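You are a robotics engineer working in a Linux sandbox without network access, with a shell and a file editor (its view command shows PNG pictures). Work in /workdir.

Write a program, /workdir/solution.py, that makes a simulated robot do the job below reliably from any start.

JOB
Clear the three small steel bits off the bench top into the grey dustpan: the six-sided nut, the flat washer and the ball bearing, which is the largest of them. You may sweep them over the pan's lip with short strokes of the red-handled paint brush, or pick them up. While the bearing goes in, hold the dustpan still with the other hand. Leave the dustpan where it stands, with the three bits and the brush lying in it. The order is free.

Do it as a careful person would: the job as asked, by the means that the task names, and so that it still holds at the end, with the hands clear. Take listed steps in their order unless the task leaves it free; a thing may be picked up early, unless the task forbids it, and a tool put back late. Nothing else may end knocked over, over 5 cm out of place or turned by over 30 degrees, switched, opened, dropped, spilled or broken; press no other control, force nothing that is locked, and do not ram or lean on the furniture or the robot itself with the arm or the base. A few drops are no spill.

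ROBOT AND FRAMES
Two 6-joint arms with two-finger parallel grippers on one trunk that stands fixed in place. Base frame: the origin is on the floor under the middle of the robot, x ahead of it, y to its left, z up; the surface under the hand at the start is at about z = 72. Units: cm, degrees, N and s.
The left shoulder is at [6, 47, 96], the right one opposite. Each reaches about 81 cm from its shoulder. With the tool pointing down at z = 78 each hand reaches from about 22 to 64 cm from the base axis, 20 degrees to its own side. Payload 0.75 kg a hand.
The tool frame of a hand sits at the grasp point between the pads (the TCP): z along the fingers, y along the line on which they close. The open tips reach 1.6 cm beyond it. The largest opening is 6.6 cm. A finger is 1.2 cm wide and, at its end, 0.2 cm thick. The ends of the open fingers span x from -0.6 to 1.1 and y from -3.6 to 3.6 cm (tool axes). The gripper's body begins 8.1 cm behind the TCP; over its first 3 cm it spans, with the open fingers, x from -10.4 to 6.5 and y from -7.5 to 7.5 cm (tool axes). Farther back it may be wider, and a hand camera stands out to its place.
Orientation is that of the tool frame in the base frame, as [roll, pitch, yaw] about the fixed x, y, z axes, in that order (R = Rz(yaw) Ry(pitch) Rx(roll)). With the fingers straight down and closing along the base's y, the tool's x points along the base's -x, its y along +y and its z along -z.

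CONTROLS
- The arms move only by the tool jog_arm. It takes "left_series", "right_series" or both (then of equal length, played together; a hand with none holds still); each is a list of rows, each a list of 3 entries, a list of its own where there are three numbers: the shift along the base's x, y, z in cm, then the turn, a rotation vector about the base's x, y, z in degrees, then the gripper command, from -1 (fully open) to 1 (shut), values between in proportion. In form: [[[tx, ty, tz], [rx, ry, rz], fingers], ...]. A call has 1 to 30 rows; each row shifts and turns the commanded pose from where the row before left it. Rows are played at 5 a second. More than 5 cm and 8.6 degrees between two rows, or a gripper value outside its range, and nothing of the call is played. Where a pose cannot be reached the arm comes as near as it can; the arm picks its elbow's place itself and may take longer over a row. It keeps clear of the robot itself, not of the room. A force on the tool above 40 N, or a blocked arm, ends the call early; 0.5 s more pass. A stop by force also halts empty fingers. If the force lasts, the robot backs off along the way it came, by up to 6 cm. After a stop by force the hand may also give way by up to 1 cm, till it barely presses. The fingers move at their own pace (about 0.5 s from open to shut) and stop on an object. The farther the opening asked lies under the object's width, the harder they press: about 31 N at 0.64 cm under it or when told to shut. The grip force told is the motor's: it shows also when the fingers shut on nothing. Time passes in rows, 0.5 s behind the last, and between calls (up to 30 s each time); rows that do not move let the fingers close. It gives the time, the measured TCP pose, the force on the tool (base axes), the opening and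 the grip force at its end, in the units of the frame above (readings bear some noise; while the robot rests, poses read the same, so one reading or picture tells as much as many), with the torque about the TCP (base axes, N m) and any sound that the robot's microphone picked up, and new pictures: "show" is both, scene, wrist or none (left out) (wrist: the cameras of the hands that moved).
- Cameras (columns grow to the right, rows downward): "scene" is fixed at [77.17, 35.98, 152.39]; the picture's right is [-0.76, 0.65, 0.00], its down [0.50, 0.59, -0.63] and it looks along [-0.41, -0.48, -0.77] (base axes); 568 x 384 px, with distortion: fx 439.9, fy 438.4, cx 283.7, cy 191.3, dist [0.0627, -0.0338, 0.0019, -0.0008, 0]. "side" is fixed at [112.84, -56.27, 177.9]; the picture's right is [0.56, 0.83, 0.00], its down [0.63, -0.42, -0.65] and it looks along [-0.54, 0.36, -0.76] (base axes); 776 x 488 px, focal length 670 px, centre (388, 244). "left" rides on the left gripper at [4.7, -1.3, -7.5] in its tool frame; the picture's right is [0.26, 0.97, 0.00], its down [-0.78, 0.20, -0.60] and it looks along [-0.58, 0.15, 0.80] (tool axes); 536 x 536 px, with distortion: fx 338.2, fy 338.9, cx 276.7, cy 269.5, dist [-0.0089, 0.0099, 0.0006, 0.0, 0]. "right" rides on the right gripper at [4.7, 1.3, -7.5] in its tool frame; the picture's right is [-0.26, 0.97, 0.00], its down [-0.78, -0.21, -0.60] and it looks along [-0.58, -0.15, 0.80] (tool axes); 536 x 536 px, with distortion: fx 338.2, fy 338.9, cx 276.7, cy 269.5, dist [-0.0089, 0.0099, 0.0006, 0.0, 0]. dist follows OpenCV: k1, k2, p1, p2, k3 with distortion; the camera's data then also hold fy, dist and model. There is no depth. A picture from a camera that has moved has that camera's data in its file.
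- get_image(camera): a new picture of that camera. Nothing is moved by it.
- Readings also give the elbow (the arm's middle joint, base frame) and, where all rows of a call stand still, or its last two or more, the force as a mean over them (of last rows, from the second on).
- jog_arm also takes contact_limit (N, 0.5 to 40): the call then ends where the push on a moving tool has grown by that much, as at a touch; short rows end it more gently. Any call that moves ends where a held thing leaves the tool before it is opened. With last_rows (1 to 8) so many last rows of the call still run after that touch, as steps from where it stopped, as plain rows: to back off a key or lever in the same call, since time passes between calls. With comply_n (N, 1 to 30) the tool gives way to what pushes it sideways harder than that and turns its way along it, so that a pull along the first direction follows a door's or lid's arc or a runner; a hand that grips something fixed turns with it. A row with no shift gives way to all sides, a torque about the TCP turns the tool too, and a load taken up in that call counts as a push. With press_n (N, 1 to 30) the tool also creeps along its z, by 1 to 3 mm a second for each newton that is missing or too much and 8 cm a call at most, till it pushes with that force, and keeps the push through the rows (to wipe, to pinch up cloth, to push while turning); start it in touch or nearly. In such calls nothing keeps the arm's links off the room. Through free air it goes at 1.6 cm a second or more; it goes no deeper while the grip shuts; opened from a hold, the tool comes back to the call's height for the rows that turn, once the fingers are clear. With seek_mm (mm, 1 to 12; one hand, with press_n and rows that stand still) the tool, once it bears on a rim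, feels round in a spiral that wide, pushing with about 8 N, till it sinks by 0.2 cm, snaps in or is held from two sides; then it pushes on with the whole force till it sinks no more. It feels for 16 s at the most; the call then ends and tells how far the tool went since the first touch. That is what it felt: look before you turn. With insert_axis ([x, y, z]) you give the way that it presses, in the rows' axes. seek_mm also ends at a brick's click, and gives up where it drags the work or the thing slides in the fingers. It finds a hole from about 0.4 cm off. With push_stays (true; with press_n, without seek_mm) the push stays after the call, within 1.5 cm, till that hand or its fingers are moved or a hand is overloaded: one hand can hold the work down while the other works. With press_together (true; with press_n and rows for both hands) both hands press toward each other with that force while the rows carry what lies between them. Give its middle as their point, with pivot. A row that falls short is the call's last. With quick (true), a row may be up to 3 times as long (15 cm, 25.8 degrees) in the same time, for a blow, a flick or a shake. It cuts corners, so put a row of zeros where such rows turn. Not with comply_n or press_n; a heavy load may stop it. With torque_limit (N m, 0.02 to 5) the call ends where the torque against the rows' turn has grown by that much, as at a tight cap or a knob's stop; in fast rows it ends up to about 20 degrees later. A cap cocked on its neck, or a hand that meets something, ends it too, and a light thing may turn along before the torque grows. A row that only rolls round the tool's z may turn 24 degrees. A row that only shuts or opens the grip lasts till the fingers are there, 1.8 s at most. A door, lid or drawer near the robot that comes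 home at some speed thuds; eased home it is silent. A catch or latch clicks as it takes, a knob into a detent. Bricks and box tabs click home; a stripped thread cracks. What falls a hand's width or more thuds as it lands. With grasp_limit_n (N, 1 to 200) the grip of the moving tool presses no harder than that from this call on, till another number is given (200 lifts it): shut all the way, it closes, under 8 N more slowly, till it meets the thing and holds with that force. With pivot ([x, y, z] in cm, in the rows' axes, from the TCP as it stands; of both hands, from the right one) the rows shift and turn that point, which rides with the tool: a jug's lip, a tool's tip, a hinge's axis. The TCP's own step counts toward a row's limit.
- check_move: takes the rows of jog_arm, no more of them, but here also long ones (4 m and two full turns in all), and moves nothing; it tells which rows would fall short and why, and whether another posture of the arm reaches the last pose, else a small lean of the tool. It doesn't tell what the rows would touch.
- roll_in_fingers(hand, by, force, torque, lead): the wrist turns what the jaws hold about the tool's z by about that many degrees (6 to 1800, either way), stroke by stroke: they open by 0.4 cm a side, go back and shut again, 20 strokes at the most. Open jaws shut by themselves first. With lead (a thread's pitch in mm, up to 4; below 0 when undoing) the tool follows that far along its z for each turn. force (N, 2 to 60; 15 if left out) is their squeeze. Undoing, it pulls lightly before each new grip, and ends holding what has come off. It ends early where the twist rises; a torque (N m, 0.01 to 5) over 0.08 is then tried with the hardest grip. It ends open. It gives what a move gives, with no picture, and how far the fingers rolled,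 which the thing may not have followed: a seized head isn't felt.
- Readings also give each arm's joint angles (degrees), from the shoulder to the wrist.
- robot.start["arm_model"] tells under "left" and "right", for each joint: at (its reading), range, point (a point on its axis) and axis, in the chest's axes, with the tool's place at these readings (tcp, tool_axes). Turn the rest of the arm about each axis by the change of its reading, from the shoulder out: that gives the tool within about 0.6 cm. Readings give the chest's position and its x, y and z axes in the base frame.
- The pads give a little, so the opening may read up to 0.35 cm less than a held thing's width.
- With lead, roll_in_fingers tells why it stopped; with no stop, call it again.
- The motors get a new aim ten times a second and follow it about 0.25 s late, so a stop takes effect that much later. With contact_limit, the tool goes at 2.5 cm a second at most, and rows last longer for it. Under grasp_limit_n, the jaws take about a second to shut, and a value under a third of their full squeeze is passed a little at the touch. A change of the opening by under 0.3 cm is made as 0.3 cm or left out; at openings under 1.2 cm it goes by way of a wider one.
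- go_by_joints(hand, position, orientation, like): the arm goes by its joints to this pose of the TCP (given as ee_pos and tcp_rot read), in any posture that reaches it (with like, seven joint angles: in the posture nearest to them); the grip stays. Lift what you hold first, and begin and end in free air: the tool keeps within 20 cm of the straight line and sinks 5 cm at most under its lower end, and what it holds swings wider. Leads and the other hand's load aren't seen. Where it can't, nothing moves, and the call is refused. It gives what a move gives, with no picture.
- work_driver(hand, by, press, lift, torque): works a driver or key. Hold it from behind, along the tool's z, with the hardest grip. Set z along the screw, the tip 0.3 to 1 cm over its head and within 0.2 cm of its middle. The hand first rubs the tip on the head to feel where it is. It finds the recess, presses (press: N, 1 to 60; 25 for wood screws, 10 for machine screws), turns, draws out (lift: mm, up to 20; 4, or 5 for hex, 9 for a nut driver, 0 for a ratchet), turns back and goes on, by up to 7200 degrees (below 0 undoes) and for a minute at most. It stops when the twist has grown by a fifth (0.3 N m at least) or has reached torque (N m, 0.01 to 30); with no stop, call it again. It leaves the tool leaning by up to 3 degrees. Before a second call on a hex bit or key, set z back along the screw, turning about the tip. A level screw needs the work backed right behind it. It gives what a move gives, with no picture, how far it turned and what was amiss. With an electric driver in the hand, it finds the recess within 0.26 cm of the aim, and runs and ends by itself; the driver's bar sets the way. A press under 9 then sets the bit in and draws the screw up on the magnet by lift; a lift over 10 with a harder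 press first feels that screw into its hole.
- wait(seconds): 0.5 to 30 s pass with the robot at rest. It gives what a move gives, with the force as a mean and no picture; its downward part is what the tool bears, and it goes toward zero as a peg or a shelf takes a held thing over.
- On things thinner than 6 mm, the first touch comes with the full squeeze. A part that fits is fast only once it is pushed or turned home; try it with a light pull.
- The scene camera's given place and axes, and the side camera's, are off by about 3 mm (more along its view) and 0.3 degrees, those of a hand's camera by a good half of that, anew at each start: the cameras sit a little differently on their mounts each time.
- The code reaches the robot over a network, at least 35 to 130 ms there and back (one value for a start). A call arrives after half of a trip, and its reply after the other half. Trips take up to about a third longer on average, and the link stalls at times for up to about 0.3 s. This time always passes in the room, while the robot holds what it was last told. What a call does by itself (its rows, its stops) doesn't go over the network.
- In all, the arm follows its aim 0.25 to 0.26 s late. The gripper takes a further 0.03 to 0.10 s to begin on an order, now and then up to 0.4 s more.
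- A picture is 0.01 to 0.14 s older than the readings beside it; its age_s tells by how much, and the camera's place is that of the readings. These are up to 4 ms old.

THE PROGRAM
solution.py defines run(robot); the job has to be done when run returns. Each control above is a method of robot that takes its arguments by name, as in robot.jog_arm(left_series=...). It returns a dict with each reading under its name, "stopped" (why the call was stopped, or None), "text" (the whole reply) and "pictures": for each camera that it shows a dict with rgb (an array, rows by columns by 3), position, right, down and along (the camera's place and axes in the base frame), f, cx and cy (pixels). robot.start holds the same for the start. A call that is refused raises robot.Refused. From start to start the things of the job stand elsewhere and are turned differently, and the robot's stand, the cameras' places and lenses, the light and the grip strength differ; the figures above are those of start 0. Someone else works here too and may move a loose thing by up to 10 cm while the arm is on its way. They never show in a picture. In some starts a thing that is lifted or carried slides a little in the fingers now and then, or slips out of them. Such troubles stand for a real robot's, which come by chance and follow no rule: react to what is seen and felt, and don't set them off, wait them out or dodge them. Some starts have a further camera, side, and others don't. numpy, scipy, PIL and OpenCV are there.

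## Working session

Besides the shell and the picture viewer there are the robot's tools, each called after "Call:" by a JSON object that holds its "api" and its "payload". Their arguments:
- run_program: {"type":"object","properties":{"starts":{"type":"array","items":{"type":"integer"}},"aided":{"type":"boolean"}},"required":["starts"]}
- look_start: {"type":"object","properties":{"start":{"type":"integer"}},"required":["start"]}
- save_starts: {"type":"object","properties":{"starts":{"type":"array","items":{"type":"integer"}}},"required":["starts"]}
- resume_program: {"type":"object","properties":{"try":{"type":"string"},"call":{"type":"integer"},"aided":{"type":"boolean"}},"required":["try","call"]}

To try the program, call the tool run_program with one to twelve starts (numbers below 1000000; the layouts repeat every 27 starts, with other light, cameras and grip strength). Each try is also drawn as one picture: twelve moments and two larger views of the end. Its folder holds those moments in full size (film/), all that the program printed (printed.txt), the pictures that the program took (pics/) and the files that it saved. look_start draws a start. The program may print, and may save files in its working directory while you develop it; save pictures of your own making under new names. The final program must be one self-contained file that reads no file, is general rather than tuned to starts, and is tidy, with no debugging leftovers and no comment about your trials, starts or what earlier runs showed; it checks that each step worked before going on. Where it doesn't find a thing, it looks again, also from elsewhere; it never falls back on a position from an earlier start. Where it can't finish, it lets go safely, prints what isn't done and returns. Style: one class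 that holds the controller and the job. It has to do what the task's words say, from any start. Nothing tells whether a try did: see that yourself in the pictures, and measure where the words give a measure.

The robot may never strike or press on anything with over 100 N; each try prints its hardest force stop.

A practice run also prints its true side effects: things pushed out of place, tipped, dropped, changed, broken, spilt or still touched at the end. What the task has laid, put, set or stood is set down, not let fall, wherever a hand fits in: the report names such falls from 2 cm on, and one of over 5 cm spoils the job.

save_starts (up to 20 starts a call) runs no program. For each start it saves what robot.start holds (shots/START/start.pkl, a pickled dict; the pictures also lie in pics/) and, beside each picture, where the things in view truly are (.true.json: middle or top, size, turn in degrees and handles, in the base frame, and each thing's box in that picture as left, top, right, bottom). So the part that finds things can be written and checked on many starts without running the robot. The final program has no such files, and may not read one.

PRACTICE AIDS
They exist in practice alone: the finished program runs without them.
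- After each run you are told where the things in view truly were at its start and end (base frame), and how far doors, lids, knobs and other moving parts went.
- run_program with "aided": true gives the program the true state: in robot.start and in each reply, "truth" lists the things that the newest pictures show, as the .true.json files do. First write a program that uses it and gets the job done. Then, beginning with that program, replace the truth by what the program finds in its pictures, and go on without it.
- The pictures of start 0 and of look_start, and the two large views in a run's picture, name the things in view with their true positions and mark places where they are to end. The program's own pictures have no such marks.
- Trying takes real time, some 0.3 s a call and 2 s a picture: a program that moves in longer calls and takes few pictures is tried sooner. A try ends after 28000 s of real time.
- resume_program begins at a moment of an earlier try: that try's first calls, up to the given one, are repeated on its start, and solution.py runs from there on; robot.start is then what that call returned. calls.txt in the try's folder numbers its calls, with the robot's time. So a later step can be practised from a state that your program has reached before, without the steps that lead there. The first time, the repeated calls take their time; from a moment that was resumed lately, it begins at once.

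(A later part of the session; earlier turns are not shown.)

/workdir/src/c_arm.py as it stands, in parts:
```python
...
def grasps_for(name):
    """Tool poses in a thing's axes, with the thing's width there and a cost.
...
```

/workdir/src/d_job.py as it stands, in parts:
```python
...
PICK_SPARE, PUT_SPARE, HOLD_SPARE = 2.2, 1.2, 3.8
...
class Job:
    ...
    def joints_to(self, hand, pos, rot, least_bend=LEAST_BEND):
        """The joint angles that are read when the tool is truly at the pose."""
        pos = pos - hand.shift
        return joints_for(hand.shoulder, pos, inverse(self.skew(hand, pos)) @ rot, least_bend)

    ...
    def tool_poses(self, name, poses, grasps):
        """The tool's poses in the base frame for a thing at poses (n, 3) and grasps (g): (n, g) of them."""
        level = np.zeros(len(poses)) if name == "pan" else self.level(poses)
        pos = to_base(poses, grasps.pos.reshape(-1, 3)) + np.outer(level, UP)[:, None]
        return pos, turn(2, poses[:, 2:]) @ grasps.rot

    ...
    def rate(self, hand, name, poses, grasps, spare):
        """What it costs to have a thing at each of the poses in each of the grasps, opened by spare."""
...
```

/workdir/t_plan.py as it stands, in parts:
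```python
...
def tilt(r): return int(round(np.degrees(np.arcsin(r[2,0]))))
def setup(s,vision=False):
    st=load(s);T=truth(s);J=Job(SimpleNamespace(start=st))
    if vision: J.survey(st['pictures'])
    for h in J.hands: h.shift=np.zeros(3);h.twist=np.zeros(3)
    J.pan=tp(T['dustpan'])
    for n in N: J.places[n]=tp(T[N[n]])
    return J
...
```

```bash
cd /workdir && sed -n 330,700p src/d_job.py
```

```text
            # Steel stands out less against the dustpan's grey floor than against the bench.
            if off < radius and match > (LIKELY if off < 2 else CLEAR)[name] - 0.17 * (self.level(pose) > 0):
                return pose
        return None

    # ------------------------------------------------------------ planning

    def in_pan_axes(self, poses, points=((0, 0, 0),)):
        return to_thing(self.pan, to_base(poses, points))

    def level(self, places):
        """The height above the bench of what things at the places lie on."""
        x, y, _ = np.moveaxis(to_thing(self.pan, places), -1, 0)
        return np.interp(x, (PAN_FLOOR_END, PAN_LIP), (PAN_FLOOR, 0)) * (x > PAN_BACK) * (np.abs(y) < PAN_SIDE)

    def by_pan(self, places):
        """Which places the dustpan covers, with a rim round it."""
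        x, y, _ = np.moveaxis(to_thing(self.pan, places), -1, 0)
        return (x > HANDLE_X[0] - 3) & (x < PAN_LIP + 2) & (np.abs(y) < np.where(x > PAN_BACK - 1, PAN_SIDE + 1, 5))

    def ground(self, xs, ys):
        """A grid of places on the bench or on the dustpan's floor."""
        places = grid(xs, ys, [BENCH]).reshape(len(xs), len(ys), 3)
        return places + self.level(places)[..., None] * UP

    def lies_in_pan(self, name):
        front = PAN_LIP - 1 if name == "brush" else PAN_FLOOR_END
        return self.places[name] is not None and pan_margin(self.in_pan_axes(self.places[name], hull(name)), front) > -0.6

    def obstacles(self, hand, but):
        """All that a hand has to keep clear of, but for the thing that it is after."""
        points = [ROBOT_FRONT] if self.pan is None else [ROBOT_FRONT, to_base(self.pan, hull("pan"))]
        points += [to_base(pose, hull(name)) for name, pose in self.places.items() if name != but and pose is not None]
        if hand.other.holds:
            ways = np.delete(grid(*[(-1, 0, 1)] * 3), 13, 0)
            points += [ball[:3] + (ball[3] + 2) * ways / length(ways)[:, None] for ball in self.arm_balls(hand.other)]
        return cKDTree(np.vstack(points))

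    def tool_poses(self, name, poses, grasps):
        """The tool's poses in the base frame for a thing at poses (n, 3) and grasps (g): (n, g) of them."""
        level = np.zeros(len(poses)) if name == "pan" else self.level(poses)
        pos = to_base(poses, grasps.pos.reshape(-1, 3)) + np.outer(level, UP)[:, None]
        return pos, turn(2, poses[:, 2:]) @ grasps.rot

    def tool_pose(self, name, pose, grasp):
        return tuple(part[0, 0] for part in self.tool_poses(name, pose[None], grasp))

    def rate(self, hand, name, poses, grasps, spare):
        """What it costs to have a thing at each of the poses in each of the grasps, opened by spare."""
        pos, rot = self.tool_poses(name, poses, grasps)
        cost = posture_cost(self.joints_to(hand, pos, rot))
        for owner, (tried_pos, tried_rot) in self.failed:
            if owner is hand:
                cost += 5 * np.exp(-(length(pos - tried_pos) / 4) ** 2 - ((rot - tried_rot) ** 2).sum((-1, -2)) / 0.4)
        fits = cost < 30
        openings = np.broadcast_to(np.minimum(grasps.width + spare, OPEN), cost.shape)[fits]
        cost[fits] += crowding(gaps(pos[fits], rot[fits], gripper_balls(openings), self.obstacles(hand, name)))
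        return np.where(fits, cost, np.inf)

    def pick_poses(self, name):
        """The poses in which a thing can be taken where it lies: a bit from any side."""
        pose = self.places[name]
        return pose[None] if name == "brush" else grid(pose[:1], pose[1:2], np.radians(np.arange(0, 360, 10)))

    def pan_poses(self, hand, name):
        """Poses for a thing on the dustpan's floor, and their costs."""
        if name == "brush":
            local = grid(np.arange(-1, 8.5), np.arange(-3, 3.5), np.radians(np.arange(0, 360, 7.5)))
        else:
            local = grid(np.arange(-1.5, 11, 1.2), np.arange(-9.6, 10, 1.2), np.radians(np.arange(0, 360, 20)))
        poses = to_base(self.pan, local * [1, 1, 0]) * [1, 1, 0] + np.outer(local[:, 2] + self.pan[2], UP)
        points = self.in_pan_axes(poses, hull(name))
        over = points[..., 0].max(1) - (PAN_FLOOR_END + 0.5 if name == "brush" else PAN_FLOOR_END - 2)
        cost = np.where((pan_margin(points, PAN_LIP - 2) > 0.7) & (over < 1.6), 2 * np.maximum(over, 0) ** 2, np.inf)
        bits = [self.places[bit][:2] for bit in BITS if self.places[bit] is not None]
        if name == "brush" and bits:
            # The brush leaves free the corner that is nearest for the hand beside the bits.
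            shoulder = min((each.shoulder[:2] for each in self.hands), key=lambda at: length(at - np.mean(bits, 0)))
            corners = grid((PAN_BACK, PAN_FLOOR_END), (-PAN_SIDE, PAN_SIDE), (0,))
            corner = corners[length(to_base(self.pan, corners)[:, :2] - shoulder).argmin()]
            cost += np.maximum(13 - length(points - corner).min(1), 0) ** 2 / 2
        if name != "brush" and self.brush_goal is not None and not self.lies_in_pan("brush"):
            gap = cKDTree(to_base(self.brush_goal, hull("brush"))[:, :2]).query(poses[:, :2])[0] - BITS[name][0]
            cost += np.clip(2.5 - gap, 0, 2) ** 2 * 4
        return self.uncrowded(hand, name, poses, cost)

    def bench_poses(self, hand, name):
        """Poses on the bare bench between the hands, where one hand can leave a thing for the other."""
        poses = grid(np.arange(26, 56, 2), np.arange(-20, 21, 2), np.radians(np.arange(0, 360, 20)))
        points = to_base(poses, hull(name))
        cells = np.round((points[..., :2] - MAP[0, 0, :2]) / CELL).astype(int)
        flat = cv2.morphologyEx(self.flat.astype(np.uint8), cv2.MORPH_CLOSE, np.ones((41, 41)))
        bare = cv2.erode(flat, np.ones((25, 25)))[cells[..., 0], cells[..., 1]].all(1)
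        return self.uncrowded(hand, name, poses, np.where(bare & ~self.by_pan(points).any(1), 0, np.inf))

    def uncrowded(self, hand, name, poses, cost):
        poses, cost = poses[cost < 25], cost[cost < 25]
        gap = self.obstacles(hand, name).query(to_base(poses, hull(name)), distance_upper_bound=3)[0].min(1)
        cost = cost + np.where(gap > 0.7, crowding(gap + 0.2), np.inf)
        return poses[cost < 25], cost[cost < 25]

    def rate_holds(self, hand, *stops):
        """The grasps on the dustpan and their costs, for each way of the other hand, given by arrays of its stops."""
        grasps = grasps_for("pan")
        cost = self.rate(hand, "pan", self.pan[None], grasps, HOLD_SPARE) + grasps.cost
        pos, rot = self.tool_poses("pan", self.pan[None], grasps)
        for places in stops:
            apart = length(places[..., None, :2] - (pos + rot @ [-2, 0, -10])[..., :2])
            cost = cost + (np.maximum(24 - apart, 0) / 2.5) ** 2
        return grasps, cost

    def plan(self, name):
        """The hand and grasp for a thing, and the poses to put it down in: in the pan, or else on the way there."""
        grasps, poses = grasps_for(name), self.pick_poses(name)
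        hands = [hand for hand in self.hands if not hand.holds]
        picks = [self.rate(hand, name, poses, grasps, PICK_SPARE) + grasps.cost for hand in hands]
        plans, puts = [], []

        def offer(hand, pick, goals, put, extra):
            total = pick.min(0) + put.min(0, initial=np.inf)
            best = total.argmin()
            if np.isfinite(total[best]):
                plans.append(SimpleNamespace(
                    cost=total[best] + extra, direct=not extra, hand=hand, grasp=one_of(grasps, best),
                    yaw=poses[pick[:, best].argmin(), 2], goals=goals, goal=goals[0][put[:, best].argmin()]))

        for hand, pick in zip(hands, picks):
            goals, cost = self.pan_poses(hand, name)
            if name == "bearing" and not hand.other.holds:
                cost = cost + self.rate_holds(hand.other, self.places[name], goals)[1].min(1)
            puts.append(self.rate(hand, name, goals, grasps, PUT_SPARE) + cost[:, None])
            offer(hand, pick, (goals, cost), puts[-1], 0)
        if all(plan.cost > 22 for plan in plans):
            goals, cost = self.bench_poses(hands[0], name)
            stops = [self.rate(hand, name, goals, grasps, PICK_SPARE) for hand in hands]
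            onward = [(stop + grasps.cost + put.min(0, initial=np.inf)).min(1) for stop, put in zip(stops, puts)]
            if name == "bearing":
                onward = [way + self.rate_holds(hand.other, goals)[1].min(1) / 2 for hand, way in zip(hands, onward)]
            onward = cost + np.min(onward, 0)
            for hand, pick, stop in zip(hands, picks, stops):
                offer(hand, pick, (goals, onward), stop + onward[:, None], 10)
        if not plans:
            raise RuntimeError(f"no hand can take the {name} to the dustpan")
        return min(plans, key=lambda plan: plan.cost)

    def price(self, name):
        try:
            return np.inf if self.places[name] is None else self.plan(name).cost
        except RuntimeError:
            return np.inf

    def order(self):
        """Keeps a place in the pan for the brush. It goes in before the bearing if it's more in the way outside."""
        lying = self.places["brush"]
        for _ in range(2):
            if not self.lies_in_pan("brush") and np.isfinite(self.price("brush")):
                self.places["brush"] = self.brush_goal = self.plan("brush").goal
        after = self.price("bearing")
        self.places["brush"] = lying
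        return THINGS if self.price("bearing") <= after + 3 else (THINGS[1], THINGS[0], *THINGS[2:])

    def pick_place(self, name, plan):
        place = self.places[name]
        return place if name == "brush" else np.r_[place[:2], plan.yaw]

    def pick_pose(self, name, plan):
        return self.tool_pose(name, self.pick_place(name, plan), plan.grasp)

    def choose_goal(self, name, plan):
        """The best of the plan's poses for the thing as it is held, with little turning of the wrist."""
        hand, (poses, cost) = plan.hand, plan.goals
        roll = self.joints_to(hand, *self.tool_poses(name, poses, plan.grasp))[:, 0, 5]
        cost = cost + self.rate(hand, name, poses, plan.grasp, PUT_SPARE)[:, 0] + 0.5 * np.abs(roll - hand.joints[5])
        if not np.isfinite(cost).any():
            raise RuntimeError(f"there is no room to put the {name} down")
        return poses[cost.argmin()]

    # ------------------------------------------------------------ the steps

    def sight(self, name):
        """Brings a hand over a thing and sees it there. Gives the plan, or None if the thing lies in the pan."""
        for _ in range(4):
            plan = self.plan(name)
            if name == "bearing" and plan.direct and not plan.hand.other.holds:
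                self.hold_pan(plan.hand.other, plan.goal)
                plan = self.plan(name)
            hand, before = plan.hand, self.places[name]
            if not hand.other.holds:
                self.park(hand.other)
            hand.target, hand.opening = self.pick_pose(name, plan), min(plan.grasp.width + PICK_SPARE, OPEN)
            self.travel(hand, *hand.target)
            self.places[name] = self.spot(name, self.look(hand), before, 13)
            if self.places[name] is None:
                self.misses[name].append(before)
                raise RuntimeError(f"the {name} isn't where it was seen")
            if self.lies_in_pan(name):
                return None
            pos, rot = self.pick_pose(name, plan)
            near = length(pos - hand.target[0]) < 2.5 and length(rotvec(rot @ hand.target[1].T)) < 0.3
            if near and np.isfinite(self.rate(hand, name, self.pick_place(name, plan)[None], plan.grasp, PICK_SPARE)):
                return plan
        raise RuntimeError(f"the {name} doesn't stay in its place")

    def aim_at(self, name, plan):
        """Looks at a thing from close by, and gives the grasp's pose where it lies now."""
        pose = self.spot(name, self.look(plan.hand), self.places[name], 2)
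        if pose is None:
            raise RuntimeError(f"the {name} isn't under the hand any more")
        self.places[name] = pose
        return self.pick_pose(name, plan)

    def pick(self, name, plan):
        hand = plan.hand
        pos, rot = hand.target = self.pick_pose(name, plan)
        self.glide(hand, raised(pos, rot, 8), rot, within=1.0)
        self.glide(hand, pos + 2.8 * UP, rot, within=0.3)
        pos, rot = self.aim_at(name, plan)
        for _ in range(4):
            hand.shift[2] -= self.touch(hand, pos, rot)
            pos, rot = self.aim_at(name, plan)
            along, across, _ = (pos - self.pose(hand)[0]) @ rot
            if abs(along) < (0.8 if name == "brush" else 0.2 + 0.2 * BITS[name][2]) and abs(across) < 0.6:
                break
            self.rise(hand, 3.0)
        else:
            raise RuntimeError(f"the fingers don't get round the {name}")
        hand.source = self.pick_place(name, plan)
        plan.grasp.pos = np.r_[to_thing(hand.source, self.pose(hand)[0])[0], plan.grasp.pos[1:]]
        self.grip(hand, name, plan.grasp)

    def grip(self, hand, name, grasp):
        self.fingers(hand, 0)
        hand.holds, hand.grasp = name, grasp
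        if not self.feels(hand):
            hand.holds = None
            raise RuntimeError(f"the fingers missed the {name}")

    def level_brush(self, hand, droop, pos, rot):
        """Lowers the brush, which has tipped in the fingers, toward a pose, so that its low end stays where it lands."""
        ends = np.outer((BRUSH_X[0], BRUSH_X[-1]), (1, 0, 0))
        ends = tipped(ends, hand.grasp, np.linspace(droop, 0, 12)) @ rot.T
        low = ends[:, ends[0, :, 2].argmin()]
        way = (pos + low[-1] - low)[low[:, 2] < low[-1, 2] - 3]
        if len(way):
            self.follow(hand, self.line(hand, self.pose(hand), (way[0] + 2 * UP, rot), 1.6))
            self.follow(hand, self.joints_to(hand, way, rot))

    def set_down(self, hand, goal):
        """Carries what the hand holds to a pose, lets go of it at the touch and looks at it."""
        name, grasp = hand.holds, hand.grasp
        pos, rot = hand.target = self.tool_pose(name, goal, grasp)
        self.carry(hand, pos, rot)
        view = self.look(hand)
        if self.level(goal) > 0:
            before = self.pan
            self.check_pan(view)
            goal = carried(goal, before, self.pan)
            pos, rot = self.tool_pose(name, goal, grasp)
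        if name == "brush":
            self.level_brush(hand, brush_droop(view, *self.pose(hand), grasp), pos, rot)
        self.glide(hand, pos + 3 * UP, rot, within=0.4)
        self.touch(hand, pos, rot)
        hand.holds, self.places[name] = None, goal
        self.fingers(hand, grasp.width + PUT_SPARE)
        self.rise(hand)
        view = self.look(hand)
        self.check_pan(view)
        seen = self.spot(name, view, goal, 6)
        if seen is None:
            raise RuntimeError(f"the {name} doesn't show where it was set down")
        self.places[name] = seen

    def hold_pan(self, hand, goal):
        """Grips the dustpan, or presses on its floor, out of the way of the hand that takes the bearing to the goal."""
        self.park(hand.other)
        grasps, cost = self.rate_holds(hand, self.places["bearing"], goal)
        grasp = one_of(grasps, cost.argmin())
        hand.target, hand.opening = self.tool_pose("pan", self.pan, grasp), grasp.width + HOLD_SPARE
        self.travel(hand, *hand.target)
        view = self.look(hand)
        self.check_pan(view)
        pose, match = fit_pan([view], self.pan)
        pos, rot = self.tool_pose("pan", pose if match > LIKELY["pan"] else self.pan, grasp)
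        self.glide(hand, raised(pos, rot, 3.5), rot, within=0.4)
        if (pos + rot @ TIP)[2] > BENCH + 1:
            self.glide(hand, pos, rot)
        else:
            self.touch(hand, pos, rot, press=0.1 if grasp.width else 0.4)
        if grasp.width:
            self.grip(hand, "pan", grasp)
        hand.holds = "pan"

    def let_go(self, hand):
        """Puts back what the hand holds, opens it and lifts it clear. Looks where a thing that slipped has got to."""
        for _ in range(3):
            if hand.holds in THINGS and self.feels(hand):
                self.attempt(self.set_down, hand, hand.source)
        name, hand.holds = hand.holds, None
        pos, rot = self.pose(hand)
        if name in THINGS:
            self.places[name] = None
        if hand.opening == 0:
            self.fingers(hand, hand.width + 2.4)
        self.rise(hand)
        if name in THINGS:
            self.places[name] = self.spot(name, self.look(hand), (pos + rot @ TIP) * [1, 1, 0], 13)

    def put_away(self, name):
        if self.places[name] is None:
            self.look_round()
        if self.places[name] is None:
            raise RuntimeError(f"the {name} isn't in sight")
        plan = None if self.lies_in_pan(name) else self.sight(name)
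        if plan is not None:
            self.pick(name, plan)
            self.set_down(plan.hand, self.choose_goal(name, plan))

    def attempt(self, step, *arguments):
        """Runs a step and tells whether it worked."""
        try:
            step(*arguments)
        except (RuntimeError, self.robot.Refused) as setback:
            print(f"Setback: {setback}.")
            return False
        return True

    def clear(self, name):
        """Tries till the thing lies in the dustpan, in another way after each setback."""
        for _ in range(6):
            if self.lies_in_pan(name):
                return
            worked = self.attempt(self.put_away, name)
            if not worked:
                self.failed += [(hand, hand.target) for hand in self.hands if hand.target and not hand.parked]
            for hand in sorted(self.hands, key=lambda hand: hand.holds == "pan"):
                self.attempt(self.let_go, hand)
            if not worked and self.lies_in_pan(name):
                self.attempt(self.look_round)

    def run(self):
        views = self.survey(self.robot.start["pictures"])
        self.attempt(self.tour, INWARD)
        self.attempt(self.look_round, views)
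        if self.pan is None:
            print("Nothing is done: the dustpan isn't in sight.")
            return
        for _ in range(2):
            for name in self.order():
                self.clear(name)
            self.attempt(self.look_round)
            missing = [name for name in THINGS if not self.lies_in_pan(name)]
            if not missing:
                print("The bits and the brush lie in the dustpan.")
                return
        print("Not in the dustpan: " + ", ".join(missing) + ".")


def run(robot):
    Job(robot).run()
```

```bash
cd /workdir && cat chk.py; cat lg.sh; ./lg.sh 017_start232 170 | head -120
```

```text
"""Where the things ended in the dustpan's axes, from the last truth of aided dev runs."""
import sys,glob,pickle,re,numpy as np
N={'be':'spare bearing','wa':'washer','nu':'nut','br':'paint brush'}
for r in sorted(glob.glob('runs/'+sys.argv[1]+'*'),key=lambda r:int(r.split('start')[1])):
    V=pickle.load(open(r+'/views.pkl','rb'));L=open(r+'/log.txt').read();T=V[-1]['truth'];p=T['dustpan'];a=np.radians(p['yaw'])
    P=[v['truth']['dustpan'] for v in V if 'dustpan' in v['truth']]
    d=max(np.hypot(*np.subtract(q['centre'][:2],P[0]['centre'][:2])) for q in P)
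    R=np.array([[np.cos(a),-np.sin(a)],[np.sin(a),np.cos(a)]]);o=''
    for k,n in N.items():
        l=np.subtract(T[n]['centre'][:2],p['centre'][:2])@R
        o+=f" {k}({l[0]:.0f},{l[1]:.0f})"+(f"T{T[n]['tilt']}" if 6<T[n]['tilt']<174 else '')
    hold=[f"{float(h[0]):.0f}/{h[1]}" for h in re.findall(r'grip pan \[\s*(\S+).*?\] tilt \d+ w ([\d.]+)',L)]
    dr=[int(x) for x in re.findall(r'droop (\S+)',L)]
    print(r[5:],f'L{int(r.split("start")[1])%27} pan{d:.1f} hold{hold}',o,'droop',max(map(abs,dr),default=0),'tours',L.count('> tour'),'touches',L.count('> touch'),'maxh',max(abs(float(x)) for x in re.findall(r'touch height (\S+)',L)))
#!/bin/sh
# brief log: lg.sh run [grep-v pattern]
grep -v "follow \|jog \|fit_pan\|fit_brush\|travel " runs/$1/log.txt | sed 's/ \+/ /2g; s/twist.*//' | cut -c1-${2:-170}
look #0 l z104.4 reg shift [-0.17 -0.17 -0.05] 
look #1 r z96.7 reg shift [-0.22 -0.28 0.01] 
> tour [call 0 t=0]
  look #2 l z94.0 reg shift [-0.06 -0.42 0.07] 
  look #3 r z94.1 reg shift [-0.46 -0.19 0.06] 
look #4 l z97.0 reg shift [-0.14 -0.25 -0.03] 
look #5 r z97.0 reg shift [-0.36 -0.12 0.22] 
> search [call 10 t=18.2]
  locate_pan [ 59.98 11.58 172.29] 0.55 was None truth ([59.9, 11.6, 75.2], 172.0, 0)
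  bits bearing:41.9/40.8=0.77,57.5/-26.9=0.31,52.9/-26.8=0.27 washer:49.1/47.7=0.82,71.5/56.4=0.37,70.6/43.6=0.33 nut:37.1/38.0=0.77,76.5/-30.3=0.30,54.6/-17.3=0.29
search pan [ 59.98 11.58 172.29] ([59.9, 11.6, 75.2], 172.0, 0) be [41.9 40.8 0. ] br [ 48.62 -12.49 -15.99] wa [49.1 47.7 0. ] nu [37.1 38. 0. ]
plan brush right cost 30.8 direct False tilt 0 w2.3 yaw -16 goal [25.37 21.17]
plan brush right cost 30.8 direct False tilt 0 w2.3 yaw -16 goal [25.37 21.17]
plan brush left cost 19.8 direct True tilt 10 w2.3 yaw 260 goal [7. 0.]
plan brush left cost 19.8 direct True tilt 10 w2.3 yaw 260 goal [7. 0.]
plan bearing left cost 52.6 direct True tilt 0 w3.5 yaw 350 goal [ 9.3 -8.4]
plan bearing left cost 40.4 direct True tilt 0 w3.5 yaw 350 goal [ 9.3 -8.4]
> put_away bearing [call 10 t=18.2]
  > sight bearing [call 10 t=18.2]
    plan bearing left cost 40.4 direct True tilt 0 w3.5 yaw 350 goal [ 9.3 -8.4]
    > hold_pan [call 10 t=18.2]
      look #6 r z83.6 reg shift [ 0.29 -0.62 0.18] 
      locate_pan [ 59.9 11.38 171.78] 0.54 was [ 59.98 11.58 172.29] truth ([59.9, 11.6, 75.2], 172.0, 0)
      > touch [call 14 t=48.5]
      touch height 0.34
    plan bearing left cost 1.1 direct True tilt 0 w3.5 yaw 350 goal [ 9.3 -8.4]
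    look #7 l z84.9 reg shift [-0.04 -0.1 0.09] 
    bits bearing:41.9/40.8=0.82 washer:49.1/47.1=0.34 nut:37.1/38.1=0.67
    spot bearing near [41.9 40.8 0. ] -> [41.86 40.82 0. ] truth ([41.9, 40.9, 72.5], -16.0, 0)
  > pick bearing [call 28 t=61.4]
    look #8 l z76.4 - shift [-0.04 -0.1 0.09] 
    bits bearing:41.8/40.9=0.83 washer: nut:37.2/38.1=0.41
    spot bearing near [41.86 40.82 0. ] -> [41.84 40.86 0. ] truth ([41.9, 40.9, 72.5], -16.0, 0)
    aim_at miss [-0.1 0.09 2.88]
    > touch [call 31 t=65.5]
    touch height 0.05
    look #9 l z73.5 - shift [-0.04 -0.1 0.04] 
    bits bearing:41.8/40.8=0.79 washer: nut:37.3/38.2=0.30
    spot bearing near [41.84 40.86 0. ] -> [41.82 40.84 0. ] truth ([41.9, 40.9, 72.5], -16.0, 0)
    aim_at miss [-0.15 -0.09 -0.01]
    fingers l 0.0 -> 3.3 at [42.04 40.75 73.59] F[-4.9, -1.1, 7.3] 33.2
    grip bearing [0.21 0. 1.6 ] tilt 0 w 3.3
  choose_goal [ 51.9 21.02 -108.22] in pan [ 9.3 -8.4]
  > set_down [call 41 t=73.7]
    carry height 5.6
    look #10 l z79.5 - shift [-0.04 -0.1 0.04] 
    locate_pan [ 59.94 11.68 172.29] 0.53 was [ 59.9 11.38 171.78] truth ([60.0, 11.7, 75.2], 172.0, 0)
    > touch [call 46 t=82.2]
    touch height 0.08
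    fingers l 4.7 -> 4.65 at [52.58 20.73 74.12] F[-16.0, 8.9, 6.3] 0.1
    look #11 l z84.6 REGFAIL shift [-0.04 -0.1 0.04] 
    locate_pan [ 59.86 11.8 172.52] 0.51 was [ 59.94 11.68 172.29] truth ([60.0, 11.7, 75.2], 172.0, 0)
    bits bearing:52.5/21.0=0.57 washer: nut:
    spot bearing near [ 51.85 21.25 -107.71] -> [52.45 21.01 0. ] truth ([52.5, 20.8, 73.0], -112.0, 0)
> put_away brush [call 70 t=104.6]
  > sight brush [call 70 t=104.6]
    plan brush right cost 30.2 direct False tilt 0 w2.3 yaw -16 goal [25.31 21.27]
    look #12 r z86.8 reg shift [-0.35 -0.27 0.56] 
    spot brush near [ 48.62 -12.49 -15.99] -> [ 48.68 -12.49 -14.98] truth ([49.3, -12.4, 72.8], -16.0, 0)
  > pick brush [call 75 t=119.7]
    look #13 r z75.7 - shift [-0.35 -0.27 0.56] 
    spot brush near [ 48.68 -12.49 -14.98] -> [ 48.33 -12.04 -14.07] truth ([49.3, -12.4, 72.8], -16.0, 0)
    aim_at miss [-0.4 -0.28 2.62]
    > touch [call 80 t=125.3]
    touch height 0.62
    look #14 r z73.7 - shift [-0.35 -0.27 -0.06] 
    spot brush near [ 48.33 -12.04 -14.07] -> [ 48.68 -12.29 -15.04] truth ([49.3, -12.4, 72.8], -16.0, 0)
    aim_at miss [0.34 0.37 0. ]
    fingers r 0.0 -> 2.27 at [ 44.72 -10.94 73.61] F[-5.1, -4.7, 8.7] 33.3
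    grip brush [-4.2 0. 1.6] tilt 0 w 2.27
  choose_goal [ 32. -6. -100.] in pan [25.31 21.27]
  > set_down [call 89 t=133.0]
    carry height 16.7
    look #15 r z90.4 - shift [-0.35 -0.27 -0.06] 
    level_brush droop 0 truth ([32.2, -5.8, 89.4], -101.0, 1)
    > touch [call 94 t=144.5]
    touch height 0.13
    fingers r 3.5 -> 3.45 at [32.8 -1.59 73.74] F[7.1, 13.1, 0.6] 0.1
    look #16 r z85.3 reg shift [-0.22 -0.43 -0.18] 
    locate_pan [ 59.98 11.78 172.75] 0.56 was [ 59.86 11.8 172.52] truth ([59.9, 11.6, 75.2], 173.0, 0)
    spot brush near [ 32. -6. -100.] -> [ 32.26 -6.13 -102.58] truth ([32.5, -6.1, 72.8], -102.0, 0)
> put_away brush [call 108 t=157.3]
  > sight brush [call 108 t=157.3]
    plan brush left cost 19.7 direct True tilt 10 w2.3 yaw -103 goal [7. 0.]
    look #17 l z84.4 reg shift [-0.49 -0.55 -0.01] 
    spot brush near [ 32.26 -6.13 -102.58] -> [ 32.31 -6.13 -102.58] truth ([32.5, -6.1, 72.8], -102.0, 0)
  > pick brush [call 111 t=165.2]
    look #18 l z76.4 - shift [-0.49 -0.55 -0.01] 
    spot brush near [ 32.31 -6.13 -102.58] -> [ 32.21 -6.23 -102.58] truth ([32.5, -6.1, 72.8], -102.0, 0)
    aim_at miss [-0.5 0.06 2.76]
    > touch [call 115 t=169.5]
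    touch height 0.02
    look #19 l z73.6 - shift [-0.49 -0.55 -0.04] 
    spot brush near [ 32.21 -6.23 -102.58] -> [ 32.26 -6.18 -102.12] truth ([32.5, -6.1, 72.8], -102.0, 0)
    aim_at miss [ 0.13 -0.2 0.02]
    fingers l 0.0 -> 2.25 at [33.04 -2.12 73.59] F[-5.3, 9.8, 6.8] 33.0
    grip brush [-4.1 0. 1.59] tilt 10 w 2.25
  choose_goal [53.04 12.66 45.25] in pan [7. 0.]
  > set_down [call 125 t=178.3]
    carry height 17.3
    look #20 l z91.2 - shift [-0.49 -0.55 -0.04] 
    locate_pan [ 59.28 12.26 172.23] 0.40 was [ 59.98 11.78 172.75] truth ([59.9, 11.6, 75.2], 173.0, 0)
    level_brush droop 4 truth ([52.5, 13.8, 90.3], 44.0, 3)
    > touch [call 131 t=195.4]
    touch height 0.31
    fingers l 3.5 -> 3.55 at [49.48 10.3 74.11] F[-12.6, 11.1, 8.6] 0.2
    look #21 l z85.2 reg shift [-0.19 -0.59 0.43] 
    locate_pan [ 59.82 11.64 172.52] 0.54 was [ 59.28 12.26 172.23] truth ([59.9, 11.6, 75.2], 173.0, 0)
    spot brush near [52.34 13.21 44.73] -> [52.7 13.2 44.41] truth ([53.0, 13.7, 73.3], 44.0, 2)
> put_away washer [call 147 t=208.9]
  > sight washer [call 147 t=208.9]
    plan washer left cost 6.2 direct True tilt 25 w2.4 yaw 310 goal [6.9 7.2]
    look #22 l z84.8 reg shift [-0.17 -0.32 -0.35] 
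    bits bearing: washer:49.2/47.7=0.90 nut:
    spot washer near [49.1 47.7 0. ] -> [49.18 47.66 0. ] truth ([49.1, 47.8, 72.1], 173.0, 0)
  > pick washer [call 149 t=213.3]
    look #23 l z76.5 - shift [-0.17 -0.32 -0.35] 
    bits bearing: washer:49.0/47.7=0.87 nut:
    spot washer near [49.18 47.66 0. ] -> [49.04 47.7 0. ] truth ([49.1, 47.8, 72.1], 173.0, 0)
    aim_at miss [-1.02 -0.2 2.5 ]
```

```bash
cd /workdir && cat src/z_dev.py; ls runs | tail -15; ls runs/017_start232
```

```text
# ================================================================ development only
import pickle as _pickle, traceback as _tb
np.set_printoptions(precision=2, suppress=True, linewidth=220)
_LOG = open("log.txt", "w")
_N = {"bearing": "spare bearing", "washer": "washer", "nut": "nut", "brush": "paint brush"}
_T = {}
_NOSIDE = False
_VIEWS = []
_DEPTH = [0]
def _log(*a):
    print("  " * _DEPTH[0] + " ".join(str(x) for x in a), file=_LOG, flush=True)
class _Spy:
    def __init__(self, robot):
        self._r = robot; self.start = robot.start; self.Refused = robot.Refused; self.calls = 0; self.t = 0; self.last = None; self.pics = 0
        self._truth(robot.start)
        if _NOSIDE: self.start = {**robot.start, "pictures": {k: v for k, v in robot.start["pictures"].items() if k != "side"}}
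    def _truth(self, r):
        for t in r.get("truth") or []:
            _T[t["name"]] = t
    def __getattr__(self, name):
        def call(**k):
            r = getattr(self._r, name)(**k); self.calls += 1; self._truth(r)
            if "time_s" in r: self.t = r["time_s"]; self.last = r
            if name == "get_image": self.pics += 1
            if name == "jog_arm" and (r["stopped"] or "reach" in r["text"]): _log("TEXT", r["stopped"], "|", r["text"][:300].replace("\n", " / "))
            return r
        return call
def _wrap(name, note):
    inner = getattr(Job, name)
    def outer(self, *a, **k):
        big = name in ("put_away", "sight", "pick", "set_down", "hold_pan", "touch", "search", "let_go", "park", "tour")
        if big and name not in ("let_go", "park"): _log(">", name, a[0] if a and isinstance(a[0], str) else "", f"[call {self.robot.calls} t={self.robot.t}]")
        _DEPTH[0] += big
        try:
            out = inner(self, *a, **k)
        except RuntimeError as e:
            if big: _log("!", name, e)
            raise
        finally:
            _DEPTH[0] -= big
        text = note and note(self, out, *a, **k)
        if text: _log(name, text)
        return out
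    setattr(Job, name, outer)
def _deg(p): return None if p is None else np.r_[p[:2], np.degrees(wrap(p[2]))]
def _tru(n):
    t = _T.get(_N.get(n, n)); return t and (t["centre"], t["yaw"], t["tilt"])
def _n_follow(self, out, hand, path):
    goal = self.pose_at(hand, path[-1]); now = self.pose(hand)
    return f"{hand.name[0]} n{len(path)} at {now[0]} miss {now[0]-goal[0]} {np.degrees(length(rotvec(now[1]@goal[1].T))):.1f} sag {np.degrees(hand.sag)} F{self.robot.last[hand.name+'_wrist_force']} w{hand.width}"
def _n_look(self, out, hand, picture=None):
    _VIEWS.append(dict(kind=hand.name, rgb=out.rgb.astype(np.uint8), seen=out.seen > 0.5, pos=out.pos, axes=out.axes, focal=out.focal, centre=out.centre, dist=out.dist, pose=self.pose(hand), pan=self.pan, places=dict(self.places), truth=dict(_T)))
    return f"#{len(_VIEWS)-1} {hand.name[0]} z{hand.pos[2]:.1f} {_REG[0]} shift {hand.shift} twist {np.degrees(hand.twist)}"
_REG = ["-"]
_register = register
def register(*a):
    out = _register(*a); _REG[0] = "REGFAIL" if out is None else "reg"; return out
_look = Job.look
def _look2(self, *a):
    _REG[0] = "-"; return _look(self, *a)
Job.look = _look2
_find_bits, _fit_brush, _fit_pan = find_bits, fit_brush, fit_pan
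def find_bits(views, places):
    out = _find_bits(views, places)
    _log("bits", " ".join(n + ":" + ",".join(f"{p[0]:.1f}/{p[1]:.1f}={m:.2f}" for p, m in f[:3]) for n, f in out.items())); return out
def fit_brush(views, pose, level):
    out = _fit_brush(views, pose, level)
    if out[1] > 0.4: _log("fit_brush", _deg(np.array(pose)), "->", _deg(out[0]), f"{out[1]:.2f} level {level:.1f}")
    return out
def fit_pan(views, pose):
    out = _fit_pan(views, pose); _log("fit_pan", _deg(np.array(pose)), "->", _deg(out[0]), f"{out[1]:.2f}")
    if _BEST[0] and out[1] > _BEST[0][1]: _BEST[0] = out
    return out
_JOGS = []
def _n_jog(self, out, hand, aims):
    r = self.robot.last
    _JOGS.append(dict(hand=hand.name, aims=np.array(aims), q=hand.joints, F=r[hand.name + "_wrist_force"], T=r[hand.name + "_wrist_torque"], holds=hand.holds, t=r["time_s"], raw=r[hand.name + "_joint angles"]))
    if _tb.extract_stack()[-4].name == "outer" and _tb.extract_stack()[-3].name == "touch": return f"   {self.pose(hand)[0]} push {hand.push} w{hand.width}"
_wrap("jog", _n_jog)
_wrap("follow", _n_follow)
_wrap("look", _n_look)
_wrap("fingers", lambda s, o, h, w: f"{h.name[0]} {w:.1f} -> {h.width} at {s.pose(h)[0]} F{s.robot.last[h.name+'_wrist_force']} {s.robot.last[h.name+'_gripper_force']}")
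_wrap("plan", lambda s, o, n: f"{n} {o.hand.name} cost {o.cost:.1f} direct {o.direct} tilt {np.degrees(np.arcsin(o.grasp.rot[2,0])):.0f} w{o.grasp.width} yaw {np.degrees(o.yaw):.0f} goal {s.in_pan_axes(o.goal)[0,:2]}")
_wrap("spot", lambda s, o, n, v, near, r: f"{n} near {_deg(near)} -> {_deg(o)} truth {_tru(n)}")
_follow_pan = Job.follow_pan
_BEST = [None]
def _follow2(self, views, least):
    was = self.pan; _BEST[0] = (None, 0); _follow_pan(self, views, least)
    _log(f"locate_pan {_deg(_BEST[0][0])} {_BEST[0][1]:.2f} was {_deg(was)} truth {_tru('dustpan')}")
Job.follow_pan = _follow2
_wrap("touch", lambda s, o, *a, **k: f"height {o:.2f}")
_wrap("carry", lambda s, o, h, p, r: f"height {s.pose(h)[0][2] - p[2]:.1f}")
_wrap("level_brush", lambda s, o, h, d, p, r: f"droop {np.degrees(d):.0f} truth {_tru('brush')}")
_wrap("aim_at", lambda s, o, n, p: f"miss {(o[0] - s.pose(p.hand)[0]) @ o[1]}")
_wrap("search", lambda s, o, v, guess: f"pan {_deg(s.pan)} {_tru('dustpan')} " + " ".join(f"{n[:2]} {_deg(p)}" for n, p in s.places.items()))
_wrap("choose_goal", lambda s, o, n, p: f"{_deg(o)} in pan {s.in_pan_axes(o)[0,:2]}")
for _n in ("put_away", "sight", "pick", "set_down", "hold_pan", "let_go", "park", "tour"): _wrap(_n, None)
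_wrap("grip", lambda s, o, h, n, g: f"{n} {g.pos} tilt {np.degrees(np.arccos(-g.rot[2,2])):.0f} w {h.width}")
def run(robot):
    spy = _Spy(robot)
    try:
        Job(spy).run()
    except Exception:
        print(_tb.format_exc()[-1200:]); _log(_tb.format_exc())
    print("calls", spy.calls, "pictures", spy.pics, "t", spy.t)
    _pickle.dump(_JOGS, open("jogs.pkl", "wb"))
    _pickle.dump(_VIEWS, open("views.pkl", "wb"))
016_start197
016_start200
016_start201
016_start212
016_start215
017_start194
017_start197
017_start212
017_start226
017_start229
017_start232
017_start234
017_start238
017_start239
017_start243
calls.txt
film
film.png
jogs.pkl
log.txt
pics
printed.txt
solution.py
views.pkl
```

View /workdir/runs/017_start232/film.png

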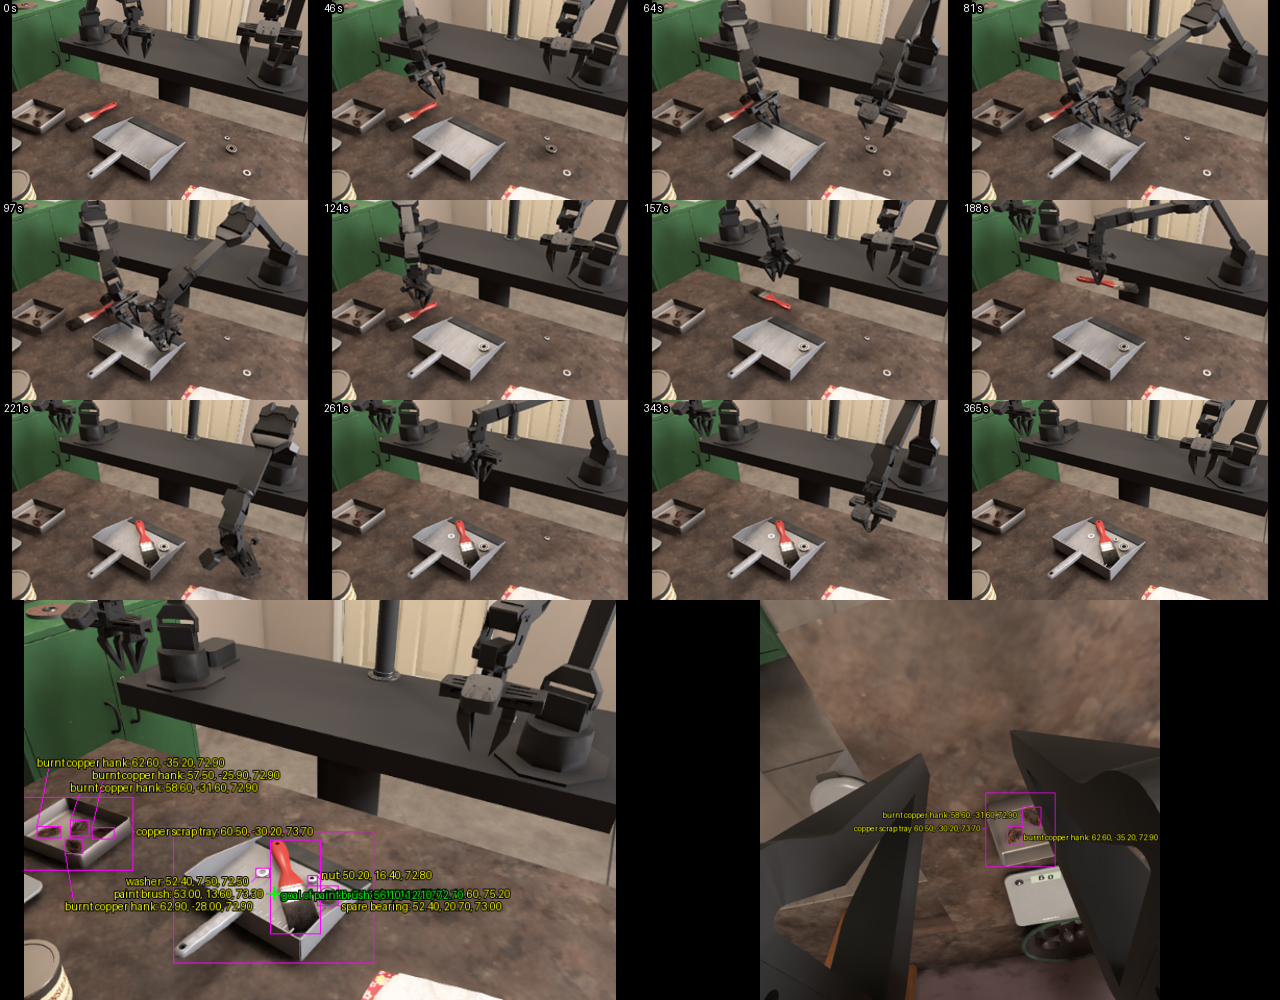

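```bash
cd /workdir && cat t_plan.py; cat t_hold.py; sed -n 1,60p runs/017_start232/log.txt | grep -n "follow\|jog" | cut -c1-220 | sed -n 8,40p
```

```text
import sys,time
exec(''.join(open('src/'+f).read() for f in ('a_head.py','b_vision.py','c_arm.py','d_job.py')))
from lib0 import load,truth
np.set_printoptions(precision=1,suppress=True,linewidth=200)
N={'bearing':'spare bearing','washer':'washer','nut':'nut','brush':'paint brush'}
def tp(t): return np.array([*t['centre'][:2],np.radians(t['yaw'])])
def tilt(r): return int(round(np.degrees(np.arcsin(r[2,0]))))
def setup(s,vision=False):
    st=load(s);T=truth(s);J=Job(SimpleNamespace(start=st))
    if vision: J.survey(st['pictures'])
    for h in J.hands: h.shift=np.zeros(3);h.twist=np.zeros(3)
    J.pan=tp(T['dustpan'])
    for n in N: J.places[n]=tp(T[N[n]])
    return J
def sim(J):
    o=''
    J.brush_goal=None
    for n in J.order():
        for k in range(3):
            try:
                p=J.plan(n)
                if n=='bearing' and p.direct:
                    h=p.hand.other;G,c=J.rate_holds(h,J.places[n],p.goal);G=one_of(G,c.argmin());pos,rot=G.pos,G.rot;h.joints=J.joints_to(h,to_base(J.pan,pos[None])[0],turn(2,J.pan[2])@rot);h.holds='pan';h.width=2
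                    o+=f' hold{pos[:2]}t{tilt(rot)}a{np.degrees(h.joints[1]):.0f}'
                    p=J.plan(n)
                p.hand.joints=J.joints_to(p.hand,*J.pick_pose(n,p));a=np.degrees(p.hand.joints[1])
                g=J.choose_goal(n,p);J.places[n]=g;b=np.degrees(J.joints_to(p.hand,*J.tool_pose(n,g,p.grasp))[1])
                loc=J.in_pan_axes(g)[0,:2] if p.direct else g[:2]
                o+=f" |{n[:2]} {p.hand.name[0]} c{p.cost:.0f} t{tilt(p.grasp.rot)}{'F' if p.grasp.width>4 else ''} a{a:.0f},{b:.0f} {loc}{'' if p.direct else 'RELAY'}"+(f'{np.degrees(wrap(g[2]-J.pan[2])):.0f}' if n=='brush' else '')
                for h in J.hands:h.holds=None
                if p.direct:break
            except RuntimeError as e:
                o+=' |FAIL '+str(e)
                for h in J.hands:h.holds=None
                break
    return o
if __name__=='__main__':
    for s in (eval(sys.argv[1])):
        t0=time.time();J=setup(s,True);print(s,sim(J),f'{time.time()-t0:.0f}s',flush=True)
from t_plan import *
for s in range(40):
    T=truth(s);st=load(s)
    print(s,' '.join(f"{n[:3]} {np.array(T[k]['centre'][:2])} {T[k]['yaw']:.0f}" if k in T else n+' ?' for n,k in [('pan','dustpan')]+list(N.items())), 'side' in st['pictures'], np.round(st['chest position'],1))
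42:        follow r n2 at [46.21  4.35 75.32] miss [-0.02 -0.1  -0.07] 0.4 sag [ 0.45 -0.84  1.65 -2.69  0.2   2.33] F[-19.0, -23.0, 6.2] w3.8
43:        follow r n2 at [46.21  4.51 74.92] miss [-0.02  0.06  0.23] 0.4 sag [ 0.5  -0.9   1.28 -2.93  0.76  2.39] F[-14.2, -15.8, 7.0] w3.8
44:        jog    [46.19  4.49 74.68] push 7.3 w3.8
45:        jog    [46.22  4.56 74.39] push 5.8 w3.8
46:        jog    [46.22  4.58 74.2 ] push 6.8 w3.8
47:        jog    [46.29  4.69 74.1 ] push 7.5 w3.8
48:        jog    [46.3   4.72 74.1 ] push 7.4 w3.8
49:        jog    [46.36  4.75 74.1 ] push 9.4 w3.8
50:        jog    [46.4   4.83 74.11] push 8.3 w3.8
51:        jog    [46.41  4.88 74.11] push 8.4 w3.83
52:        jog    [46.41  4.9  74.13] push 12.7 w3.83
53:        jog    [46.42  4.91 74.12] push 14.0 w3.83
56:    follow l n5 at [42.07 40.88 84.86] miss [-0.19  0.15 -0.24] 0.7 sag [-0.02 -0.08  0.58 -0.16 -0.03 -0.01] F[-14.4, 1.6, 1.6] w5.7
```

```bash
cd /workdir && cat > t_h2.py <<'EOF'
from t_plan import *
J=setup(16,True)
print(J.pan[:2],np.degrees(J.pan[2]),[h.shoulder for h in J.hands])
for pan in (J.pan,np.array([59.98,11.58,np.radians(172.29)])):
  for sh in ([0,0,0],[-0.36,-0.12,0.22],[0.29,-0.62,0.18]):
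    J.pan=pan;h=J.hands[1];h.shift=np.array(sh,float)
    G=grasps_for('pan');c=J.rate(h,'pan',J.pan[None],G,HOLD_SPARE)[0]
    pos,rot=J.tool_poses('pan',J.pan[None],G);q=np.degrees(J.joints_to(h,pos,rot,0))[0]
    print('shift',sh)
    for w in (0.2,0):
        I=np.where(G.width==w)[0];I=I[np.argsort((c+G.cost)[I])][:2]
        for i in I: print('  w',w,G.pos[i],tilt(G.rot[i]),f'{c[i]:.1f}+{G.cost[i]:.1f}',q[i])
    I=np.where(G.width==0.2)[0];I=I[np.argsort(-q[I,2])][:4]
    for i in I: print('  bend',G.pos[i],tilt(G.rot[i]),f'{c[i]:.1f}+{G.cost[i]:.1f}',q[i])
EOF
python3 t_h2.py; grep -n "chest\|shoulder" runs/017_start232/calls.txt | head -3; ls runs | grep -E "start(16|43|70|124|151|205|232)$"
```

```text
[59.9 11.6] 172.0 [array([ 6., 47., 96.]), array([  6., -47.,  96.])]
shift [0, 0, 0]
  w 0.2 [13.5 12.1  1.8] 30 8.4+19.3 [ 59.9  77.8  34.4 -32.4  59.9 -97.5]
  w 0.2 [13.5 12.1  1.7] 35 7.7+21.2 [ 61.2  77.5  37.2 -39.1  58.2 -91.7]
  w 0 [12.5  8.5  1.8] 30 8.9+30.3 [ 47.2  76.7  36.7  24.3  43.9 130.9]
  w 0 [12.5  8.5  1.7] 35 9.3+32.2 [ 46.3  74.7  42.9  33.3  37.5 122. ]
  bend [13.5 12.1  1.6] 40 7.6+23.5 [ 62.6  77.7  39.2 -45.9  57.5 -85.7]
  bend [13.  12.1  2.1] -40 7.6+29.3 [ 62.   77.6  38.5 -45.6  57.8  93.2]
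  bend [13.5 12.1  1.7] 35 7.7+21.2 [ 61.2  77.5  37.2 -39.1  58.2 -91.7]
  bend [12.9 12.1  2.1] -35 7.8+26.4 [ 60.7  77.6  36.2 -38.7  58.6  87.2]
shift [-0.36, -0.12, 0.22]
  w 0.2 [13.5 12.1  1.7] 35 9.8+21.2 [ 61.   78.6  35.4 -38.8  58.6 -92.4]
  w 0.2 [13.5 12.1  1.8] 30 12.4+19.3 [ 59.6  79.   32.4 -32.1  60.4 -98.2]
  w 0 [12.5  8.5  1.8] 30 10.2+30.3 [ 47.   77.9  34.6  24.   44.8 131.2]
  w 0 [12.5  8.5  1.7] 35 10.2+32.2 [ 46.1  75.9  41.   32.9  38.3 122.4]
  bend [13.5 12.1  1.6] 40 10.1+23.5 [ 62.3  78.7  37.5 -45.6  57.8 -86.5]
  bend [13.  12.1  2.1] -40 9.8+29.3 [ 61.8  78.6  36.7 -45.3  58.1  92.4]
  bend [13.5 12.1  1.7] 35 9.8+21.2 [ 61.   78.6  35.4 -38.8  58.6 -92.4]
  bend [12.9 12.1  2.1] -35 10.3+26.4 [ 60.4  78.7  34.3 -38.4  59.1  86.4]
shift [0.29, -0.62, 0.18]
  w 0.2 [13.5 12.1  1.7] 35 11.5+21.2 [ 61.8  78.9  34.6 -38.7  59.5 -92.1]
  w 0.2 [13.5 12.1  1.8] 30 14.7+19.3 [ 60.4  79.3  31.7 -32.1  61.2 -97.8]
  w 0 [12.5  8.5  1.8] 30 9.9+30.3 [ 47.8  77.7  35.1  23.7  44.3 132. ]
  w 0 [12.5  8.5  1.7] 35 10.0+32.2 [ 46.9  75.6  41.5  32.6  37.7 123.3]
  bend [13.5 12.1  1.6] 40 12.2+23.5 [ 63.1  79.1  36.6 -45.4  58.7 -86.3]
  bend [13.  12.1  2.1] -40 11.7+29.3 [ 62.6  79.   35.9 -45.   58.9  92.6]
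  bend [13.5 12.1  1.7] 35 11.5+21.2 [ 61.8  78.9  34.6 -38.7  59.5 -92.1]
  bend [12.9 12.1  2.1] -35 12.2+26.4 [ 61.2  79.   33.5 -38.3  59.9  86.8]
shift [0, 0, 0]
  w 0.2 [13.5 12.1  1.8] 30 8.1+19.3 [ 59.7  77.6  34.8 -32.4  59.5 -97.8]
  w 0.2 [13.5 12.1  1.8] 25 10.6+17.7 [  58.3   78.5   31.2  -25.9   62.1 -103.4]
  w 0 [12.5  8.5  1.8] 30 9.0+30.3 [ 47.   76.8  36.5  24.5  44.2 130.4]
  w 0 [12.8  8.3  1.8] 25 12.8+28.7 [  54.5   76.5   35.3  -10.3   44.6 -157. ]
  bend [13.5 12.1  1.6] 40 7.4+23.5 [ 62.4  77.4  39.7 -46.1  57.  -85.9]
  bend [13.  12.1  2.1] -40 7.4+29.3 [ 61.8  77.3  38.9 -45.7  57.3  93. ]
  bend [13.5 12.1  1.7] 35 7.4+21.2 [ 61.   77.3  37.6 -39.2  57.8 -91.9]
  bend [12.9 12.1  2.1] -35 7.6+26.4 [ 60.5  77.4  36.6 -38.8  58.2  86.9]
shift [-0.36, -0.12, 0.22]
  w 0.2 [13.5 12.1  1.7] 35 9.0+21.2 [ 60.8  78.4  35.8 -38.9  58.2 -92.6]
  w 0.2 [13.5 12.1  1.8] 30 11.2+19.3 [ 59.4  78.8  32.9 -32.1  60.  -98.5]
  w 0 [12.5  8.5  1.8] 30 10.4+30.3 [ 46.8  78.1  34.3  24.2  45.1 130.7]
  w 0 [12.9  8.4  1.8] 30 12.1+30.3 [  54.8   74.6   41.6  -14.8   35.9 -152.6]
  bend [13.5 12.1  1.6] 40 9.0+23.5 [ 62.1  78.5  38.  -45.8  57.3 -86.6]
  bend [13.  12.1  2.1] -40 8.9+29.3 [ 61.6  78.4  37.2 -45.4  57.6  92.2]
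  bend [13.5 12.1  1.7] 35 9.0+21.2 [ 60.8  78.4  35.8 -38.9  58.2 -92.6]
  bend [12.9 12.1  2.1] -35 9.4+26.4 [ 60.2  78.5  34.7 -38.5  58.6  86.2]
shift [0.29, -0.62, 0.18]
  w 0.2 [13.5 12.1  1.7] 35 10.2+21.2 [ 61.6  78.7  35.1 -38.8  59.  -92.3]
  w 0.2 [13.5 12.1  1.8] 30 13.0+19.3 [ 60.2  79.1  32.2 -32.1  60.7 -98. ]
  w 0 [12.5  8.5  1.8] 30 10.1+30.3 [ 47.6  77.8  34.8  23.9  44.6 131.5]
  w 0 [12.5  8.5  1.7] 35 10.1+32.2 [ 46.7  75.7  41.3  32.8  38.  122.8]
  bend [13.5 12.1  1.6] 40 10.7+23.5 [ 62.9  78.8  37.2 -45.5  58.2 -86.4]
  bend [13.  12.1  2.1] -40 10.3+29.3 [ 62.4  78.7  36.4 -45.2  58.5  92.5]
  bend [13.5 12.1  1.7] 35 10.2+21.2 [ 61.6  78.7  35.1 -38.8  59.  -92.3]
  bend [12.9 12.1  2.1] -35 10.8+26.4 [ 61.1  78.8  34.  -38.4  59.4  86.6]
008_start43
009_start43
010_start124
011_start124
012_start124
012_start70
013_start124
014_start124
015_start151
017_start232
```

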